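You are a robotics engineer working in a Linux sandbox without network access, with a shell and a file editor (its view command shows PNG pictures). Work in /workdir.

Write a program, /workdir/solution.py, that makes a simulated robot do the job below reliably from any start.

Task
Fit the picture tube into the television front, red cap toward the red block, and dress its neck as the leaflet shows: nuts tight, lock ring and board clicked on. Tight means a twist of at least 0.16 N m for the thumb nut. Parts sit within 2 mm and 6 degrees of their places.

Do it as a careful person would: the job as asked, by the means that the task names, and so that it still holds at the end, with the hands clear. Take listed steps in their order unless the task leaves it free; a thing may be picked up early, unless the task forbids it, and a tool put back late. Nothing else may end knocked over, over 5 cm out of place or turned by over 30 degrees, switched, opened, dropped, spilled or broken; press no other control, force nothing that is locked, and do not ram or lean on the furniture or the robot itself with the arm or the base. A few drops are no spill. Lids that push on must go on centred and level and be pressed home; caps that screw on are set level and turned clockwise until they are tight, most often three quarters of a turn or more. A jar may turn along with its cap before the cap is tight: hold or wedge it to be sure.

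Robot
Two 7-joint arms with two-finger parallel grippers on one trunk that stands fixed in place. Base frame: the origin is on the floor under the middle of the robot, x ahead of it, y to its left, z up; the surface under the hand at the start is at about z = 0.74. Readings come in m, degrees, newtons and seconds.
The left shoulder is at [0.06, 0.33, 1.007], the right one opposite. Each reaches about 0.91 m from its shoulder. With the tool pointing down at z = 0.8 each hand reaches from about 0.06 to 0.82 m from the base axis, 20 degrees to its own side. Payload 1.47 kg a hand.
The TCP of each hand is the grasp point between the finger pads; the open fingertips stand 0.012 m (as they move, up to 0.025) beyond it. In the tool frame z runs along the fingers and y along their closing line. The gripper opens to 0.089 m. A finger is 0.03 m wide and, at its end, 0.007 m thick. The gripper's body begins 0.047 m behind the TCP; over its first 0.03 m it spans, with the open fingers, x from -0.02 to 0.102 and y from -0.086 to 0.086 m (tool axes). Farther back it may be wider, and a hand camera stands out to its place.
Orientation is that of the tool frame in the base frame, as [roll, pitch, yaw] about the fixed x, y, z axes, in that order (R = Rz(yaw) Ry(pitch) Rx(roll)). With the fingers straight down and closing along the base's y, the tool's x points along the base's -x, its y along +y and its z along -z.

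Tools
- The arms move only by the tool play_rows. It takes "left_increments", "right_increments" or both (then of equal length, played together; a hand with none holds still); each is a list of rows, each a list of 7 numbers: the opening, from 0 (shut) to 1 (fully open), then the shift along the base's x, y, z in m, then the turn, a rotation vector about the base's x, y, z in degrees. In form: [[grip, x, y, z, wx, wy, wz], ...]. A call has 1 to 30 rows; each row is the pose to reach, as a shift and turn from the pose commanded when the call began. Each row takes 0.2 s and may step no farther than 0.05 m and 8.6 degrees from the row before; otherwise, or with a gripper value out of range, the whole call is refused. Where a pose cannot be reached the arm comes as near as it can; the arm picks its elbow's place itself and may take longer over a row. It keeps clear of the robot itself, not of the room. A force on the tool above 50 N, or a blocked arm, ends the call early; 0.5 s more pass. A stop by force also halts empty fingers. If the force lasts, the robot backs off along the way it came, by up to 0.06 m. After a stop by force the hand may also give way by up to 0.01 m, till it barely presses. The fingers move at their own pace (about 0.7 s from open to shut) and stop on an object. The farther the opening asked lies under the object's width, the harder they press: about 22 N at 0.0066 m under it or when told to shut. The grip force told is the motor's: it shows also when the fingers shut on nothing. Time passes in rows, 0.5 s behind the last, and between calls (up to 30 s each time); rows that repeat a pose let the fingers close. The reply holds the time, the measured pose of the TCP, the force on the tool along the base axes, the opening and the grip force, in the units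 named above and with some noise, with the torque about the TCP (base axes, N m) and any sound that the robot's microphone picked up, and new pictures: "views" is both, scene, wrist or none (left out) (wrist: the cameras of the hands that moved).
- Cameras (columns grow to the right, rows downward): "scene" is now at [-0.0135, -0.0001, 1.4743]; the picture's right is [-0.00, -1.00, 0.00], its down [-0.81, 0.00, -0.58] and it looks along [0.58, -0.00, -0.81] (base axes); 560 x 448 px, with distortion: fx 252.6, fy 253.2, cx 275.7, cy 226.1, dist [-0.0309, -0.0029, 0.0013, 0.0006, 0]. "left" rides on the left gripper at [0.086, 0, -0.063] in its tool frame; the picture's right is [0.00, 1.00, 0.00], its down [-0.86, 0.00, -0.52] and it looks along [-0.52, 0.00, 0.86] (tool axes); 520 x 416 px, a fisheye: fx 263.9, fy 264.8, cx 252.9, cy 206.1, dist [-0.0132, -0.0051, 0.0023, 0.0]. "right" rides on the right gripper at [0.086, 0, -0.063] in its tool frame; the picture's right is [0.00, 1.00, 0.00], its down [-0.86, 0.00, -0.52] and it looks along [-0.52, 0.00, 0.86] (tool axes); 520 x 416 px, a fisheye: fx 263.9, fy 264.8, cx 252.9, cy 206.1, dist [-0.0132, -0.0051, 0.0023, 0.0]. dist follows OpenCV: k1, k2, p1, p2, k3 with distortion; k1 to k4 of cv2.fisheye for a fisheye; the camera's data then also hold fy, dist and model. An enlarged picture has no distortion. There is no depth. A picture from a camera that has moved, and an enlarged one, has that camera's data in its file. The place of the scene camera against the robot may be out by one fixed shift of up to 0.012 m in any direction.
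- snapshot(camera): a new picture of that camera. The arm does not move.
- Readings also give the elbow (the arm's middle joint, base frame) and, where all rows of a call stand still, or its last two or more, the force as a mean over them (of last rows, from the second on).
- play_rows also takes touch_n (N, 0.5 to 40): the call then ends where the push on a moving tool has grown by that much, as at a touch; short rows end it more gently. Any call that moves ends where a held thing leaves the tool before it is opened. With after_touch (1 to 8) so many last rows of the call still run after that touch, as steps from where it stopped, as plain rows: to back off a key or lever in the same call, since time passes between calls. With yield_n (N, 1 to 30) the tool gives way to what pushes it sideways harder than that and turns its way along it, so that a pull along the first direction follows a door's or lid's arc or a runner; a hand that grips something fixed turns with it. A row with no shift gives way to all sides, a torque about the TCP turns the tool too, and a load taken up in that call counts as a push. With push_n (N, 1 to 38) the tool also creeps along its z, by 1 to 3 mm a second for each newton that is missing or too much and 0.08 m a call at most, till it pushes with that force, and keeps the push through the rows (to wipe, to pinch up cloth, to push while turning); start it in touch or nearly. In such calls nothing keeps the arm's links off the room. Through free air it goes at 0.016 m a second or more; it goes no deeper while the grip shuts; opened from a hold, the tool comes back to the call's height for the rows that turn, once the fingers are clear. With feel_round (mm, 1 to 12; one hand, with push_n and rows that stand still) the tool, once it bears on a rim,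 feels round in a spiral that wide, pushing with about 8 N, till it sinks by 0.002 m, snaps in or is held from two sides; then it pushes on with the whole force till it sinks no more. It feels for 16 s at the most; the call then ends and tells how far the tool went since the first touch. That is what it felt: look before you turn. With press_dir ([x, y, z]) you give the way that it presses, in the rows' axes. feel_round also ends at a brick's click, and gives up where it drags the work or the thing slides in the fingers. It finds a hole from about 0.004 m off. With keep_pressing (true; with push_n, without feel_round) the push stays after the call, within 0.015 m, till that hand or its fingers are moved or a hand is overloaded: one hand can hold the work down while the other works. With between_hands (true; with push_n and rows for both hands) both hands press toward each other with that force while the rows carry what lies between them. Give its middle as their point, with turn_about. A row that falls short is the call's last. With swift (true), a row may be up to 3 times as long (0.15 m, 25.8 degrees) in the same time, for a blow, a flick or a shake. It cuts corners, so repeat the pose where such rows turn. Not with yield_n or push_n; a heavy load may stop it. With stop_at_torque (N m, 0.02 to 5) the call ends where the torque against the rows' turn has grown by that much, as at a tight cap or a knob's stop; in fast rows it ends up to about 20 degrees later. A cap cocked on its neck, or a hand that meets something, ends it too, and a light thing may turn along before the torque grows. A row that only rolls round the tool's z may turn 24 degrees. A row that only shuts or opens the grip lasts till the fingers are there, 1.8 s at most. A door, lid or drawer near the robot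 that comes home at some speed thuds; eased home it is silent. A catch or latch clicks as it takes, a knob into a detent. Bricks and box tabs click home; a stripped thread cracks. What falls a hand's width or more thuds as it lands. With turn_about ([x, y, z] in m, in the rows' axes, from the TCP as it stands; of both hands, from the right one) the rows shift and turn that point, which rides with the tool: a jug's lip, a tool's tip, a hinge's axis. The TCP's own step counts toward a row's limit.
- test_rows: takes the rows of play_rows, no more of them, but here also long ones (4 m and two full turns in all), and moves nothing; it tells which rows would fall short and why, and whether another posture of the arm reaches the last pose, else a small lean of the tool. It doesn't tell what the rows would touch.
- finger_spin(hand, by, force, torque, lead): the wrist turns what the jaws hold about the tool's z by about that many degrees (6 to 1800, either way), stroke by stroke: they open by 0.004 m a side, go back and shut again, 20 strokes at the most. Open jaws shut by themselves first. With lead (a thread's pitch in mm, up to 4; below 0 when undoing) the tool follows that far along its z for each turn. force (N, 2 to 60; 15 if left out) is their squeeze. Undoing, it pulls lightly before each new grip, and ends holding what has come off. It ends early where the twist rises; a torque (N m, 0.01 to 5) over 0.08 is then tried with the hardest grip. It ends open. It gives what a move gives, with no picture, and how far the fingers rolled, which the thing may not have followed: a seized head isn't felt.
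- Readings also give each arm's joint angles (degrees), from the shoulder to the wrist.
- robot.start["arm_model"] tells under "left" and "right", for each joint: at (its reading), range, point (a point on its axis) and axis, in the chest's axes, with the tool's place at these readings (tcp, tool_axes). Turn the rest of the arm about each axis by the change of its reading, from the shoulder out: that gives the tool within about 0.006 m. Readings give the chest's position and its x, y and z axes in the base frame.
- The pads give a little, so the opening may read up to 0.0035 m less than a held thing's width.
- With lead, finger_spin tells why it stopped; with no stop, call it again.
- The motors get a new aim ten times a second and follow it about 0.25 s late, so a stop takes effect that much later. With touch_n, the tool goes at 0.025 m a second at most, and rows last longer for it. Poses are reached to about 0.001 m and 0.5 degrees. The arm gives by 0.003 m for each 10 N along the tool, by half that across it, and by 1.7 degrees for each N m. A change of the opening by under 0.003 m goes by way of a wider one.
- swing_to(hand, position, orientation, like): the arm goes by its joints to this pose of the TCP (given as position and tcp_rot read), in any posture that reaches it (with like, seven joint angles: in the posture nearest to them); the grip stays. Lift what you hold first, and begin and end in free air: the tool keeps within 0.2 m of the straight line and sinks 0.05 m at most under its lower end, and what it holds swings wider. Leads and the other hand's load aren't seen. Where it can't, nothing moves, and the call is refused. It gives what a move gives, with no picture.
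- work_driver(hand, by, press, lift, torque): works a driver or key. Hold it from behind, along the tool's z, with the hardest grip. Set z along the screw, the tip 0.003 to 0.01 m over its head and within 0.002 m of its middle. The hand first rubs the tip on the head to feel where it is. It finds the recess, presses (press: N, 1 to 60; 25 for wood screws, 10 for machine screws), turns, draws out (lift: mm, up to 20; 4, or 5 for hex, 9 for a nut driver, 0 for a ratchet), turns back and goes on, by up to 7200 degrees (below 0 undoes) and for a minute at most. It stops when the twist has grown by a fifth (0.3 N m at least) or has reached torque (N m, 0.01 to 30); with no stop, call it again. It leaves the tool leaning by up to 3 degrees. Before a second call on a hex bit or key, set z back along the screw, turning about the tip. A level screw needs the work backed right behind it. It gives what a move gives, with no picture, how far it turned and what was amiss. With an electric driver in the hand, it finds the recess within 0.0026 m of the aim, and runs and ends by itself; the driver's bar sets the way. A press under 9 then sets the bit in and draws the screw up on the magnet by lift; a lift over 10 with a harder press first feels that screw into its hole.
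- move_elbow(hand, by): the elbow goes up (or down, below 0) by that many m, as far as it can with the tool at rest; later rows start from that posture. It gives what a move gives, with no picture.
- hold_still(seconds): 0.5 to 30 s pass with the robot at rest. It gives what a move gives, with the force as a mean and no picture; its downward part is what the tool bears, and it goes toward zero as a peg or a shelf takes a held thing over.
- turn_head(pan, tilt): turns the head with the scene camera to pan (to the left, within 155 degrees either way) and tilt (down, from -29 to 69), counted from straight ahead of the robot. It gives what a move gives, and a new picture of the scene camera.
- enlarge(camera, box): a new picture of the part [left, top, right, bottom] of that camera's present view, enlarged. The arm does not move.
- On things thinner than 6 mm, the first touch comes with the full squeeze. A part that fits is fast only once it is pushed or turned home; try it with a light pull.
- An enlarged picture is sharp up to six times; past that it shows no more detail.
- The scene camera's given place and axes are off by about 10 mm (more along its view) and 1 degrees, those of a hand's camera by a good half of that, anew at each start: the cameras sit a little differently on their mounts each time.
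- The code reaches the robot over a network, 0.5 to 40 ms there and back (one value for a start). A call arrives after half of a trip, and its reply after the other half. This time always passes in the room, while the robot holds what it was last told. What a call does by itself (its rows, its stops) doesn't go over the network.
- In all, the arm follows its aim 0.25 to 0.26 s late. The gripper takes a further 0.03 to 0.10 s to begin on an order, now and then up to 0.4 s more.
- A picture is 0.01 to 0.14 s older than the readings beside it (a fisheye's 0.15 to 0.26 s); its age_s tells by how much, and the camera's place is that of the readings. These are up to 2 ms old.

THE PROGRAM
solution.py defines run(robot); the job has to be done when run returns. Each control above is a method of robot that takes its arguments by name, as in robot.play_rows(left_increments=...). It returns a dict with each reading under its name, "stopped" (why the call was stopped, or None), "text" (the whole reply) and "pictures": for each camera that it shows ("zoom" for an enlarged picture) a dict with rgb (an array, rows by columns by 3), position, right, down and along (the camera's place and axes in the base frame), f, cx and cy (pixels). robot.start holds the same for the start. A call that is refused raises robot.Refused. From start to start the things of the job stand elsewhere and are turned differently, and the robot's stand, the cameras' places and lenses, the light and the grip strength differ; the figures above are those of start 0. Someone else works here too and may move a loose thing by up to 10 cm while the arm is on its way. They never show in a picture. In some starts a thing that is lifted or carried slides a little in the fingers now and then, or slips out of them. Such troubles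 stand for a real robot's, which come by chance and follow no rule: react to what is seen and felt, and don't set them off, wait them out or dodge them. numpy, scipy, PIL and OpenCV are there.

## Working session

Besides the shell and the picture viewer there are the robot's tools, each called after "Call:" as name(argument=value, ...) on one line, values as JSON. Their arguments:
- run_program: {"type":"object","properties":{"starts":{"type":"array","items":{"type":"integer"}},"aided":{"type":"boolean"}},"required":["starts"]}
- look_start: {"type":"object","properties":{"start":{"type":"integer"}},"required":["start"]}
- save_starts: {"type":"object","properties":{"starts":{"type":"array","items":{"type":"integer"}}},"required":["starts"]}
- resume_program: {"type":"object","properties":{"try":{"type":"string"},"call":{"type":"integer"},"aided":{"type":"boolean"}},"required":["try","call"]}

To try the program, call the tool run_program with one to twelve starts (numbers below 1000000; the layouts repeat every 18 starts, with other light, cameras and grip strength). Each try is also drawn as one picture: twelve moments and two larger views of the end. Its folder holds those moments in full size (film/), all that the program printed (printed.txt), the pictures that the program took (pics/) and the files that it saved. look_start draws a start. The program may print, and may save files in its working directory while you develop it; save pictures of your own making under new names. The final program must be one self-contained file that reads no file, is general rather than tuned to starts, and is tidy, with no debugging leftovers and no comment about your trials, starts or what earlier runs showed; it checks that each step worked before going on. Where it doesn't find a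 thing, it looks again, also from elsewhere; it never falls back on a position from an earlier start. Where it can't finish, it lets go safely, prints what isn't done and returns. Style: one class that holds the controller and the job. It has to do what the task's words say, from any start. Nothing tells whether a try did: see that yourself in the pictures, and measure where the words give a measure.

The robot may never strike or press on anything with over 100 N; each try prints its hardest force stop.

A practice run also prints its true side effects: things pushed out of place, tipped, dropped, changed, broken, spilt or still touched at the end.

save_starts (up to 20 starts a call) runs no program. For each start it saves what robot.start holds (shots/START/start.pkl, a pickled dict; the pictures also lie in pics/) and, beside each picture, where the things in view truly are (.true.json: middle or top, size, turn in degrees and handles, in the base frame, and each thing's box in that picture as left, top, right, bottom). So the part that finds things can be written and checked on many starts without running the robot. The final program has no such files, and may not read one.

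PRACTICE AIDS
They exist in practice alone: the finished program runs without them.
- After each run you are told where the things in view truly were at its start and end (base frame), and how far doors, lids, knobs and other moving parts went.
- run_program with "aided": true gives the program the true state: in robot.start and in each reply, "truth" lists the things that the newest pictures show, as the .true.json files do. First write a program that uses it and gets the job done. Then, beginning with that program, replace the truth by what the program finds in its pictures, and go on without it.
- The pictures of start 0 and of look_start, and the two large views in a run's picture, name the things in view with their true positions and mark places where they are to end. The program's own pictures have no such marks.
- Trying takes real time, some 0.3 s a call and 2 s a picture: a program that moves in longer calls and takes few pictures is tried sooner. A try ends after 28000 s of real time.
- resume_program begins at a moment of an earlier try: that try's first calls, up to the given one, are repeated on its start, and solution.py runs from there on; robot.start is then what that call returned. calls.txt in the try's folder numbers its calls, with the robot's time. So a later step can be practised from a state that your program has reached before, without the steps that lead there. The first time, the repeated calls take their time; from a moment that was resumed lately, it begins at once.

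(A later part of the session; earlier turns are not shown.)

Call:
run_program(starts=[5,13,15,16], aided=true)

```text
start 5: the program ran to its end; ended at 457 s after 220 calls; force stops 0; side effects: none; picture: runs/038_start5/film.png
truly, at the start (base frame, m): television front middle [0.515, 0.165, 0.764], turned -90.0 degrees; picture tube middle [0.527, 0.407, 0.839], turned -76.0 degrees; degaussing coil middle [0.65, -0.23, 0.754], turned -117.0 degrees; deflection yoke middle [0.574, -0.015, 0.781], turned -54.0 degrees; purple magnet ring middle [0.39, -0.09, 0.756], turned 0.0 degrees; purple magnet ring middle [0.465, -0.16, 0.756], turned 0.0 degrees; red magnet ring middle [0.465, -0.02, 0.756], turned 0.0 degrees; red magnet ring middle [0.39, -0.16, 0.756], turned 0.0 degrees; blue magnet ring middle [0.465, -0.23, 0.756], turned 0.0 degrees; blue magnet ring middle [0.39, -0.02, 0.756], turned 0.0 degrees; spacer ring middle [0.465, -0.09, 0.756], turned -90.0 degrees; thumb nut middle [0.381, 0.505, 0.757], turned -68.0 degrees; thumb nut middle [0.39, 0.455, 0.757], turned -90.0 degrees; thumb nut middle [0.39, 0.395, 0.757], turned -90.0 degrees; thumb nut middle [0.39, 0.335, 0.757], turned -90.0 degrees; lock ring middle [0.39, -0.23, 0.753], turned -90.0 degrees
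truly, at the end (base frame, m): television front middle [0.515, 0.165, 0.764], turned -90.0 degrees; picture tube middle [0.515, 0.165, 0.843], turned -90.0 degrees; degaussing coil middle [0.65, -0.23, 0.754], turned -117.0 degrees; deflection yoke middle [0.574, -0.015, 0.781], turned -54.0 degrees; purple magnet ring middle [0.39, -0.09, 0.756], turned 0.0 degrees; purple magnet ring middle [0.465, -0.16, 0.756], turned 0.0 degrees; red magnet ring middle [0.465, -0.02, 0.756], turned 0.0 degrees; red magnet ring middle [0.39, -0.16, 0.756], turned 0.0 degrees; blue magnet ring middle [0.465, -0.23, 0.756], turned 0.0 degrees; blue magnet ring middle [0.39, -0.02, 0.756], turned 0.0 degrees; spacer ring middle [0.465, -0.09, 0.756], turned -90.0 degrees; thumb nut middle [0.381, 0.505, 0.757], turned -68.0 degrees; thumb nut middle [0.39, 0.455, 0.757], turned -90.0 degrees; thumb nut middle [0.39, 0.395, 0.757], turned -90.0 degrees; thumb nut middle [0.39, 0.335, 0.757], turned -90.0 degrees; lock ring middle [0.39, -0.23, 0.753], turned -90.0 degrees
The television is assembled.

start 13: the program ran to its end; ended at 621 s after 302 calls; force stops 0; side effects: crt board on the floor; picture: runs/038_start13/film.png
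truly, at the start (base frame, m): television front middle [0.479, 0.168, 0.764], turned -116.0 degrees; picture tube middle [0.485, 0.425, 0.839], turned -90.0 degrees; degaussing coil middle [0.615, -0.244, 0.753], turned -158.0 degrees; deflection yoke middle [0.498, -0.064, 0.781], turned -156.0 degrees; purple magnet ring middle [0.34, -0.09, 0.756], turned 0.0 degrees; purple magnet ring middle [0.415, -0.16, 0.756], turned 0.0 degrees; red magnet ring middle [0.415, -0.02, 0.756], turned 0.0 degrees; red magnet ring middle [0.34, -0.16, 0.756], turned 0.0 degrees; blue magnet ring middle [0.415, -0.23, 0.756], turned 0.0 degrees; blue magnet ring middle [0.34, -0.02, 0.756], turned 0.0 degrees; spacer ring middle [0.415, -0.09, 0.756], turned -90.0 degrees; thumb nut middle [0.34, 0.515, 0.757], turned -90.0 degrees; thumb nut middle [0.34, 0.455, 0.757], turned -90.0 degrees; thumb nut middle [0.34, 0.395, 0.757], turned -90.0 degrees; thumb nut middle [0.34, 0.335, 0.757], turned -90.0 degrees; lock ring middle [0.34, -0.23, 0.753], turned -90.0 degrees
truly, at the end (base frame, m): television front middle [0.479, 0.168, 0.764], turned -116.0 degrees; picture tube middle [0.48, 0.168, 0.843], turned -116.0 degrees; degaussing coil middle [0.615, -0.244, 0.753], turned -158.0 degrees; deflection yoke middle [0.498, -0.064, 0.781], turned -156.0 degrees; purple magnet ring middle [0.34, -0.09, 0.756], turned 0.0 degrees; purple magnet ring middle [0.415, -0.16, 0.756], turned 0.0 degrees; red magnet ring middle [0.415, -0.02, 0.756], turned 0.0 degrees; red magnet ring middle [0.34, -0.16, 0.756], turned 0.0 degrees; blue magnet ring middle [0.415, -0.23, 0.756], turned 0.0 degrees; blue magnet ring middle [0.34, -0.02, 0.756], turned 0.0 degrees; spacer ring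 middle [0.415, -0.09, 0.756], turned -90.0 degrees; thumb nut middle [0.34, 0.515, 0.757], turned -90.0 degrees; thumb nut middle [0.34, 0.455, 0.757], turned -90.0 degrees; thumb nut middle [0.34, 0.395, 0.757], turned -90.0 degrees; thumb nut middle [0.34, 0.335, 0.757], turned -90.0 degrees; lock ring middle [0.34, -0.23, 0.753], turned -90.0 degrees
Stopped: the board is not to be found within reach. Not done: board.

start 15: the program ran to its end; ended at 493 s after 280 calls; force stops 0; side effects: none; picture: runs/038_start15/film.png
truly, at the start (base frame, m): television front middle [0.495, 0.059, 0.764], turned 58.0 degrees; picture tube middle [0.535, 0.325, 0.839], turned -90.0 degrees; degaussing coil middle [0.582, -0.33, 0.755], turned 73.0 degrees; deflection yoke middle [0.563, -0.142, 0.781], turned -166.0 degrees; purple magnet ring middle [0.39, -0.19, 0.756], turned 0.0 degrees; purple magnet ring middle [0.465, -0.26, 0.756], turned 0.0 degrees; red magnet ring middle [0.465, -0.12, 0.756], turned 0.0 degrees; red magnet ring middle [0.39, -0.26, 0.756], turned 0.0 degrees; blue magnet ring middle [0.465, -0.33, 0.756], turned 0.0 degrees; blue magnet ring middle [0.39, -0.12, 0.756], turned 0.0 degrees; spacer ring middle [0.465, -0.19, 0.756], turned -90.0 degrees; thumb nut middle [0.39, 0.415, 0.757], turned -90.0 degrees; thumb nut middle [0.39, 0.355, 0.757], turned -90.0 degrees; thumb nut middle [0.37, 0.308, 0.757], turned -125.0 degrees; thumb nut middle [0.379, 0.253, 0.757], turned -35.0 degrees; lock ring middle [0.39, -0.33, 0.753], turned -90.0 degrees
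truly, at the end (base frame, m): television front middle [0.495, 0.059, 0.764], turned 58.0 degrees; picture tube middle [0.496, 0.06, 0.843], turned 58.0 degrees; degaussing coil middle [0.582, -0.33, 0.755], turned 73.0 degrees; deflection yoke middle [0.563, -0.142, 0.781], turned -166.0 degrees; purple magnet ring middle [0.39, -0.19, 0.756], turned 0.0 degrees; purple magnet ring middle [0.465, -0.26, 0.756], turned 0.0 degrees; red magnet ring middle [0.465, -0.12, 0.756], turned 0.0 degrees; red magnet ring middle [0.39, -0.26, 0.756], turned 0.0 degrees; blue magnet ring middle [0.465, -0.33, 0.756], turned 0.0 degrees; blue magnet ring middle [0.39, -0.12, 0.756], turned 0.0 degrees; spacer ring middle [0.465, -0.19, 0.756], turned -90.0 degrees; thumb nut middle [0.39, 0.415, 0.757], turned -90.0 degrees; thumb nut middle [0.39, 0.355, 0.757], turned -90.0 degrees; thumb nut middle [0.37, 0.308, 0.757], turned -125.0 degrees; thumb nut middle [0.379, 0.253, 0.757], turned -35.0 degrees; lock ring middle [0.39, -0.33, 0.753], turned -90.0 degrees
Stopped: the board is not to be found within reach. Not done: board.

start 16: the program ran to its end; ended at 521 s after 238 calls; force stops 0; side effects: none; picture: runs/038_start16/film.png
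truly, at the start (base frame, m): television front middle [0.452, 0.101, 0.764], turned 135.0 degrees; picture tube middle [0.501, 0.364, 0.839], turned -162.0 degrees; degaussing coil middle [0.572, -0.249, 0.755], turned 145.0 degrees; deflection yoke middle [0.535, -0.1, 0.781], turned -90.0 degrees; purple magnet ring middle [0.34, -0.14, 0.756], turned 0.0 degrees; purple magnet ring middle [0.415, -0.21, 0.756], turned 0.0 degrees; red magnet ring middle [0.415, -0.07, 0.756], turned 0.0 degrees; red magnet ring middle [0.34, -0.21, 0.756], turned 0.0 degrees; blue magnet ring middle [0.415, -0.28, 0.756], turned 0.0 degrees; blue magnet ring middle [0.34, -0.07, 0.756], turned 0.0 degrees; spacer ring middle [0.415, -0.14, 0.756], turned -90.0 degrees; thumb nut middle [0.34, 0.465, 0.757], turned -90.0 degrees; thumb nut middle [0.328, 0.405, 0.757], turned -150.0 degrees; thumb nut middle [0.32, 0.346, 0.757], turned 152.0 degrees; thumb nut middle [0.34, 0.285, 0.757], turned -90.0 degrees; lock ring middle [0.34, -0.28, 0.753], turned -90.0 degrees
truly, at the end (base frame, m): television front middle [0.452, 0.101, 0.764], turned 136.0 degrees; picture tube middle [0.453, 0.1, 0.843], turned 136.0 degrees; degaussing coil middle [0.572, -0.249, 0.755], turned 145.0 degrees; deflection yoke middle [0.535, -0.1, 0.781], turned -90.0 degrees; purple magnet ring middle [0.34, -0.14, 0.756], turned 0.0 degrees; purple magnet ring middle [0.415, -0.21, 0.756], turned 0.0 degrees; red magnet ring middle [0.415, -0.07, 0.756], turned 0.0 degrees; red magnet ring middle [0.34, -0.21, 0.756], turned 0.0 degrees; blue magnet ring middle [0.415, -0.28, 0.756], turned 0.0 degrees; blue magnet ring middle [0.34, -0.07, 0.756], turned 0.0 degrees; spacer ring middle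 [0.415, -0.14, 0.756], turned -90.0 degrees; thumb nut middle [0.34, 0.465, 0.757], turned -90.0 degrees; thumb nut middle [0.328, 0.405, 0.757], turned -150.0 degrees; thumb nut middle [0.32, 0.346, 0.757], turned 152.0 degrees; thumb nut middle [0.34, 0.285, 0.757], turned -90.0 degrees; lock ring middle [0.34, -0.28, 0.753], turned -90.0 degrees
The television is assembled.
```

```bash
cd /workdir && ls && cat build.sh final.sh rep.sh && wc -l src/* && ls runs | tail -20
```

```text
__pycache__
build.sh
cal1.py
cal2.py
cal3.py
coil_truth.pkl
corr3_left.npy
corr3_right.npy
devlib.py
e.py
ed.py
final.sh
l10.pkl
lg.sh
m015.py
meas.py
meas2.py
meas3.py
montage.py
off.py
off2.py
pick.py
pics
rep.sh
runs
shots
solution.py
src
src_018b
src_020
src_021
src_024
src_030
src_032
start0
t1.py
t10.py
t11.py
t12.py
t13.py
t14.py
t15.py
t16.py
t17.py
t18.py
t19.py
t2.py
t20.py
t21.py
t22.py
t23.py
t24.py
t25.py
t26.py
t27.py
t28.py
t29.py
t3.py
t30.py
t31.py
t32.py
t33.py
t34.py
t4.py
t5.py
t6.py
t7.py
t8.py
t9.py
tune.py
tune2.py
tune3.py
unused.py
view.py
vis.py
x1.py
x10.py
x2.py
x3.py
x4.py
x5.py
x6.py
x7.py
x8.py
x9.py
#!/bin/sh
cd /workdir && cat src/10_head.py src/20_parts.py src/30_see.py src/40_move.py src/50_job.py src/90_dev.py $1 > solution.py && python -m py_compile solution.py
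#!/bin/sh
cd /workdir && cat src/10_head.py src/20_parts.py src/30_see.py src/40_move.py src/50_job.py | grep -v '^ *self\.note' > solution.py && python -m py_compile solution.py && python unused.py
#!/bin/bash
for r in runs/$1_*; do echo "== $r ins $(grep -c ' insert ' $r/log.txt) snaps $(grep -E 'insert (lock|board)' $r/log.txt | grep -c 'clicked True') $(grep PLACED $r/log.txt | tail -n 1 | cut -c8-)"; grep -E '!!|TRI#|set_down|righting|NONE|coloured' $r/log.txt | grep -v " snap " | grep -v 'set_down w 1[78]' | cut -c1-${2:-200}; done
  179 src/10_head.py
  117 src/20_parts.py
  382 src/30_see.py
  272 src/40_move.py
  565 src/50_job.py
   70 src/90_dev.py
 1585 total
034_start132
034_start133
034_start134
035_start129
036_start0
036_start13
036_start15
036_start3
036_start4
036_start7
037_start0
037_start1
037_start13
037_start15
037_start16
037_start5
038_start13
038_start15
038_start16
038_start5
```

```bash
cd /workdir && cat src/10_head.py src/20_parts.py
```

```text
"""Assembles the television: tube, thumb nuts, coil, yoke, rings, lock ring and board.

Poses are 4x4 matrices in the base frame, in metres. Shapes are given in millimetres, in a frame at the
foot of each part: x along the long side of the television, -y toward the red block, z up.
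"""
from contextlib import suppress
from functools import cache
from itertools import chain, islice, pairwise, product
from types import SimpleNamespace

import cv2
import numpy as np
from scipy.spatial.transform import Rotation

MM = 0.001
UP = np.array([0.0, 0.0, 1.0])
FLIP = np.diag([1.0, -1.0, -1.0, 1.0])
CORNERS = ((1, 1), (-1, -1), (-1, 1), (1, -1))
inv = np.linalg.inv
norm = np.linalg.norm


def frame(x=0.0, y=0.0, z=0.0, yaw=0.0, pitch=0.0, roll=0.0):
    pose = np.eye(4)
    pose[:3, :3] = Rotation.from_euler("ZYX", [yaw, pitch, roll], degrees=True).as_matrix()
    pose[:3, 3] = x, y, z
    return pose


def shifted(pose, x=0.0, y=0.0, z=0.0):
    pose = pose.copy()
    pose[:3, 3] += x, y, z
    return pose


def apply(pose, points):
    return (np.reshape(points, (-1, 3)) @ pose[:3, :3].T + pose[:3, 3]).reshape(np.shape(points))


def wrap(angle):
    return (angle + 180.0) % 360.0 - 180.0


def heading(vector):
    return np.degrees(np.arctan2(vector[1], vector[0]))


def tilt(pose):
    return np.degrees(np.arccos(min(1.0, abs(pose[2, 2]))))


def turn_vector(pose):
    return Rotation.from_matrix(pose[:3, :3]).as_rotvec(degrees=True)


def gap(pose, other):
    """How far two poses are apart, in mm and in degrees."""
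    return norm(pose[:3, 3] - other[:3, 3]) / MM, norm(turn_vector(pose @ inv(other)))


def between(start, goal, step=40.0, turn=8.0, spin=None):
    """Poses from start to goal, at most step (mm) and turn (degrees) apart, easing in and out.

    spin is the turn about the vertical, where it is not to go the shortest way.
    """
    if spin is None:
        spin = wrap(heading(goal[:, 0]) - heading(start[:, 0]))
    slant = turn_vector(inv(frame(yaw=spin) @ start) @ goal)
    count = int(np.ceil(max(gap(start, goal)[0] / step, (abs(spin) + norm(slant)) / turn, 0.01)))
    shares = np.cumsum([0.5] + [1.0] * (count - 1) + [0.5]) / count
    poses = []
    for share in shares:
        pose = frame(yaw=spin * share) @ start
        pose[:3, :3] = pose[:3, :3] @ Rotation.from_rotvec(slant * share, degrees=True).as_matrix()
        pose[:3, 3] = start[:3, 3] + share * (goal[:3, 3] - start[:3, 3])
        poses.append(pose)
    return poses


def finger_length(opening):
    """How far (mm) the fingertips stand beyond the TCP; they swing on an arc."""
    return np.sqrt(55 ** 2 - (opening / 2 - 9) ** 2) - 30.7


def camera_pose(picture):
    pose = frame(*picture["position"])
    pose[:3, :3] = Rotation.from_matrix(np.transpose([picture[axis] for axis in ("right", "down", "along")])).as_matrix()
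    return pose


def unit(vectors):
    return vectors / np.maximum(norm(vectors, axis=-1, keepdims=True), 1e-12)


def line(start, end, top, bottom=None, radius=0.0, step=4.0):
    """Samples of a straight edge that has the material on its left.

    A row holds a point, the tangent, the depth of the wall under the point, and the radius of a round rod.
    """
    start, end = np.array(start, float), np.array(end, float)
    count = max(1, round(norm(end - start) / step))
    rows = np.zeros((count, 8))
    rows[:, :2] = start + (end - start) * ((np.arange(count) + 0.5) / count)[:, None]
    rows[:, 2:] = top, *unit(end - start), 0.0, 0.0 if bottom is None else top - bottom, radius
    return rows


def arc(radius, top, bottom=None, centre=(0, 0), span=(0, 360), step=3.0):
    """Samples of a round edge; a span that runs backward makes it the edge of a hole."""
    count = max(6, round(radius * np.radians(abs(span[1] - span[0])) / step))
    angles = np.radians(span[0] + (span[1] - span[0]) * (np.arange(count) + 0.5) / count)
    way = np.sign(span[1] - span[0])
    rows = np.zeros((count, 8))
    rows[:, :2] = centre + radius * np.c_[np.cos(angles), np.sin(angles)]
    rows[:, 3:5] = way * np.c_[-np.sin(angles), np.cos(angles)]
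    rows[:, 2], rows[:, 6] = top, 0.0 if bottom is None else top - bottom
    return rows


def hole(radius, top, bottom=None, centre=(0, 0), step=3.0):
    return arc(radius, top, bottom, centre, (360, 0), step)


def sides(half_x, half_y, corner, top, bottom=None, inward=False, step=4.0):
    """The four straight sides of a rectangle, without its corners."""
    x, y = half_x - corner, half_y - corner
    ends = [((-x, -half_y), (x, -half_y)), ((half_x, -y), (half_x, y)),
            ((x, half_y), (-x, half_y)), ((-half_x, y), (-half_x, -y))]
    return np.vstack([line(*(pair[::-1] if inward else pair), top, bottom, step=step) for pair in ends])


def shank(radius, bottom, top):
    """The two outlines of an upright cylinder."""
    return np.array([[0, 0, z, 0, 0, 1, 0, side * radius] for z in np.arange(bottom, top, 3.0) for side in (1, -1)])


def mirrored(rows):
    """A quarter of a shape, repeated in all four quadrants."""
    return np.vstack([rows * [x, y, 1, y, x, 1, 1, 1] for x, y in CORNERS])


def path(corners, top, bottom=None, radius=0.0, step=4.0):
    return np.vstack([line(a, b, top, bottom, radius, step) for a, b in zip(corners, corners[1:])])


def spots(top, *places):
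    return np.array([[x, y, top, 1, 0, 0, 0, 0] for x, y in places], float)


def project(view, points):
    local = apply(inv(view.pose), points)
    return view.centre + view.focal * local[..., :2] / np.maximum(local[..., 2:], MM)


def sample(image, pixels):
    pixels = pixels.astype(np.float32)
    return cv2.remap(image, pixels[..., 0], pixels[..., 1], cv2.INTER_LINEAR, borderMode=cv2.BORDER_REPLICATE)


def disc(radius):
    return cv2.getStructuringElement(cv2.MORPH_ELLIPSE, (2 * round(radius) + 1,) * 2)


def nudged(pose, change):
    """The pose after a shift (mm) and a turn (degrees) about its own origin, both along the base axes."""
    pose = shifted(pose, *change[:3] * MM)
    pose[:3, :3] = Rotation.from_rotvec(change[3:6], degrees=True).as_matrix() @ pose[:3, :3]
    return pose


def solve(errors, axes, rounds=5):
    """Robust least squares: the change that makes the errors small, made up of axes of the size to be expected."""
    amount = np.zeros(len(axes))
    for _ in range(rounds):
        error = errors(amount @ axes)
        slopes = np.array([errors(amount @ axes + 1e-3 * axis) - error for axis in axes]) / 1e-3
        weighted = slopes / (1 + error ** 2)
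        amount -= np.linalg.solve(weighted @ slopes.T + np.eye(len(axes)), weighted @ error + amount)
    return amount @ axes


def part(name, edges, paint, symmetry, solids=(), girths=(), **handling):
    """A kind of part.

    edges, paint (coloured patches) and solids (radius and top of what hides edges) tell how it looks;
    symmetry is the turn that maps its outline on itself, 0 if it is round. Of the handling, width is where
    the fingers hold it, hold the place of the fingertips, yaws and leans the ways the hand may stand, fits
    the turn between equally good seats, entry the height over the front from which it is lowered, press
    the force that seats it, rest the height at which it waits over the mat, drop how far over its seat it is
    let go, play how far aside it may come down, and standoff the room under the fingers when it is looked at.
    A part that can topple also has tints (all its colours), girths (radius and height of the circles that
    complete its body) and waist (the height at which it is gripped when it lies askew).
    """
    edges = np.vstack(edges)
    body = np.vstack([edges, edges - edges[:, 6:7] * np.eye(8)[2]] + [arc(*girth, step=1.5) for girth in girths])[:, :3]
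    radius = norm(edges[:, :2], axis=1).max()
    usual = dict(yaws=range(0, 360, 30), leans=(0, -8, 8), fits=symmetry or 30, entry=NECK_TOP, press=4.0,
                 rest=0.0, drop=0.0, play=0.0, standoff=25.0, snaps=False, bright=False, tints=set(),
                 reaches=(max(1.5, radius / 35), 1.5, 1.0, 0.6, 0.4))
    height = max([edges[:, 2].max()] + [top for _, top in solids])
    return SimpleNamespace(name=name, edges=edges, paint=paint, symmetry=symmetry, solids=solids, body=body,
                           radius=radius, height=height, **usual | handling)


def magnet(colour):
    tab = np.vstack([line((27.3, 0), (27.3, 3.2), 3, 0, step=1.6), line((27, 3.5), (21, 3.5), 3, 0, step=1.6)])
    return part(f"{colour} ring",
                [mirrored(tab), mirrored(arc(20.45, 3, 0, span=(13, 90), step=2)), hole(14.6, 3, 0, step=2)],
                [(colour, arc(17.5, 3)), (colour, spots(3, (24, 0), (-24, 0)))], 180,
                width=40.9, hold=(0, 0, -2.5), yaws=(0, 180), rest=8.0, drop=5.5, tints={colour}, waist=1.5)


def on_neck(kind, height):
    """A kind of part as it looks at that height on the neck, which hides some of it."""
    if kind.entry < NECK_TOP or kind is BOARD:
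        return kind
    neck = [(11, NECK_TOP - 10 - height)] + [(14, SLEEVE_TOP - height)] * (kind.rest > 0)
    return SimpleNamespace(**vars(kind) | {"solids": [*kind.solids, *neck]})


NECK_TOP = 189.0
STUDS = [(82.0 * x, 66.0 * y) for x, y in CORNERS]
RIM_EDGES = [sides(105, 87.5, 16, 14.2, 0), sides(101, 83.5, 12, 14.2, 3.2, inward=True)]
WINDOW = sides(56, 43, 14, 3.1, 0, inward=True)
BLOCK = ("red", line((-26, -73), (26, -73), 14))
WIRE = [(10, -47.9), (19, -47.9), (42.1, -46), (58.2, -33.2), (60.5, -14), (60.5, 0)]
DODECAGON = [(11.5 * np.cos(a), 11.5 * np.sin(a)) for a in np.radians(np.arange(15, 376, 30))]
TRACES = np.vstack([line(a, b, 14, step=1.5) for a, b in [
    ((5, -19.8), (-20, -19.8)), ((8.5, -25.3), (17.5, -16)), ((17.7, -15), (17.7, -2)), ((20.3, -14), (20.3, 1)),
    ((6, 20), (6, 14)), ((9.9, 14), (9.9, 20)), ((11, 20), (11, 14)), ((15, 14), (15, 20)), ((-16.6, 8), (-16.6, 0))]])

RIM = part("television front", RIM_EDGES, [BLOCK, ("pale", sides(103, 85.5, 16, 14))], 360,
           solids=[(13, NECK_TOP), (30, 70), (52, 36)], bright=True)
FRONT = part("television front",
             [*RIM_EDGES, WINDOW] + [arc(7.9, 24.2, centre=stud) for stud in STUDS],
             [BLOCK, ("pale", sides(80, 55, 10, 3, step=10))], 360, tints={"black"})
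SILHOUETTE = part("television front", [RIM_EDGES[0], WINDOW], [], 360,
                  reaches=(16, 12, 8, 5, 3))
TUBE = part("picture tube",
            [mirrored(np.vstack([hole(4.05, 22.8, 20.6, STUDS[0], 2), arc(9.4, 22.8, 20.6, STUDS[0], (-60, 140), 2),
                                 line((66.3, 43), (78.3, 52.7), 22.8, 20.6), line((72.3, 68.5), (56.3, 55.6), 22.8, 20.6),
                                 line((64, 0), (64, 16), 30.3), line((24, 51.55), (0, 51.55), 30.3),
                                 line((54.9, 16), (54.9, 0), 30.3), line((0, 42.4), (24, 42.4), 30.3)])),
             shank(11.15, 100, 172)],
            [("red", spots(52, (0, -37), (4, -37), (-4, -37))), ("dark", sides(46, 34, 16, 36, step=8))], 360,
            solids=[(6, 185), (11, 178), (22, 90), (36, 60)],
            width=22.4, hold=(0, 0, 133), leans=(0,), entry=24.0, press=8.0)
NUT = part("thumb nut", [path(DODECAGON, 20, 9, step=1.2), hole(3.4, 20, step=1)], [("yellow", arc(7.3, 20))], 30,
           width=22.4, hold=(0, 0, 8), leans=(0,), entry=35.0, press=2.5,
           tints={"yellow", "green"}, girths=[(7.5, 0), (7.5, 3)], waist=14.5)
COIL = part("coil",
            [mirrored(path(way, 3.5, radius=-3.12)) for way in (WIRE, WIRE[::-1])]
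            + [sides(8.9, 5.9, 1.5, 17.3, step=2) + [0, 50.4, 0, 0, 0, 0, 0, 0]],
            [("dark", mirrored(path(WIRE, 3.5))), ("pale", spots(17.3, (0, 50), (5, 50), (-5, 50)))], 360,
            width=18.2, hold=(0, 58, 8.5), yaws=(90, 270), leans=(0, 7, -8, 9, 11, -16, 16, -24, 24),
            entry=NECK_TOP + 1, play=26.0, standoff=140.0)
YOKE = part("yoke", [arc(14.15, 67.1, step=2), hole(11.6, 68, step=2), arc(22.45, 40, 37, step=2),
                     shank(14.25, 44, 66), arc(28.2, 0.3)],
            [("copper", arc(26, 7)), ("pale", arc(18.5, 40))], 0, solids=[(13.8, 67), (22, 37)],
            width=28.5, hold=(0, 0, 48), leans=(0, -8, -14), press=7.0,
            tints={"copper", "red", "yellow", "grey", "black"}, girths=[(21, 12), (19, 30), (14.2, 50)], waist=59.0)
YOKE_ON_SIDE = part("yoke", [path([(-34, -30), (-22, -23), (5, -22), (5, -15), (34, -15), (34, 15), (5, 15), (5, 22),
                                   (-22, 23), (-34, 30)], 24)],
                    [("pale", spots(24, *product((14, 21, 28), (-8, 0, 8)))),
                     ("copper", spots(24, *product((-30, -24), (-16, -8, 0, 8, 16))))], 360)
MAGNETS = [magnet(colour) for colour in ("purple", "red", "blue")]
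SPACER = part("spacer", [arc(19.48, 3, 0, step=2), hole(14.6, 3, 0, step=2)], [("yellow", arc(17, 3))], 0,
              width=38.9, hold=(0, 0, -2.5), rest=8.0, drop=4.0, tints={"yellow", "green"}, waist=1.5)
PEG = part("peg", [arc(17, 8, 0), arc(9, 8)], [], 0, tints={"black"})
LOCK = part("lock ring", [arc(18.75, 12.9, 0, step=2), hole(11.6, 12.9, 6, step=2)], [("dark", arc(15.2, 13))], 0,
            width=38.0, hold=(0, 0, 3.5), press=12.0, snaps=True, tints={"black"}, girths=[(14.6, 0)], waist=6.5)
BOARD = part("board", [sides(26, 26, 3, 14, 12.4, step=2), sides(12, 12, 2, 27, step=2)],
             [("green", sides(21, 21, 0, 14)), ("pale", sides(8, 8, 0, 27))], 90, solids=[(14, 26)],
             width=26.1, hold=(0, 0, 17), yaws=range(0, 360, 90), fits=360, press=16.0, snaps=True)

# The leaflet: each part with the place of its foot in the front's frame.
STEPS = ([(TUBE, (0, 0, 4))] + [(NUT, (*stud, 32)) for stud in STUDS] + [(COIL, (0, 0, 34)), (YOKE, (0, 0, 78))]
         + [(MAGNETS[layer // 2], (0, 0, 118 + 3 * layer)) for layer in range(6)]
         + [(SPACER, (0, 0, 136)), (LOCK, (0, 0, 140)), (BOARD, (0, 0, 180))])
SLEEVE_TOP = 145.0
FREE_RUN = 2120.0  # degrees that a thumb nut turns with hardly any twist
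HOVER = 10.0
STEEP = 27.0  # degrees of lean from which the wrist comes down among the things

HANDS = {"left": 1, "right": -1}
FULL_OPENING = 89.0
TABLE = 0.74
MAT = 7.0
WORKSPACE = ((0.18, 0.9), (-0.66, 0.72))
HUES = {"mat": (-0.55, -0.22), "red": (1.3, -0.05), "blue": (-0.6, 0.75), "purple": (0.55, 0.85),
        "yellow": (0.22, -1.3), "green": (-0.45, -0.95), "grey": (0.03, -0.05), "copper": (0.85, -1.0)}
# Twist, lean and roll of the hand in degrees, and how far it stands aside in mm.
CALIBRATION_VIEWS = ((0, -22, 0, 0), (-100, 0, 0, 45), (0, 0, 20, 0), (100, 0, 0, -45), (20, 0, -20, 0))
# The ways a pose may change in a fit: each row is a shift (mm) and a turn (degrees) of the size to be expected.
FREE = np.diag([20, 20, 10, 10, 10, 20.0])
LEVEL = FREE[[0, 1, 5]]
```

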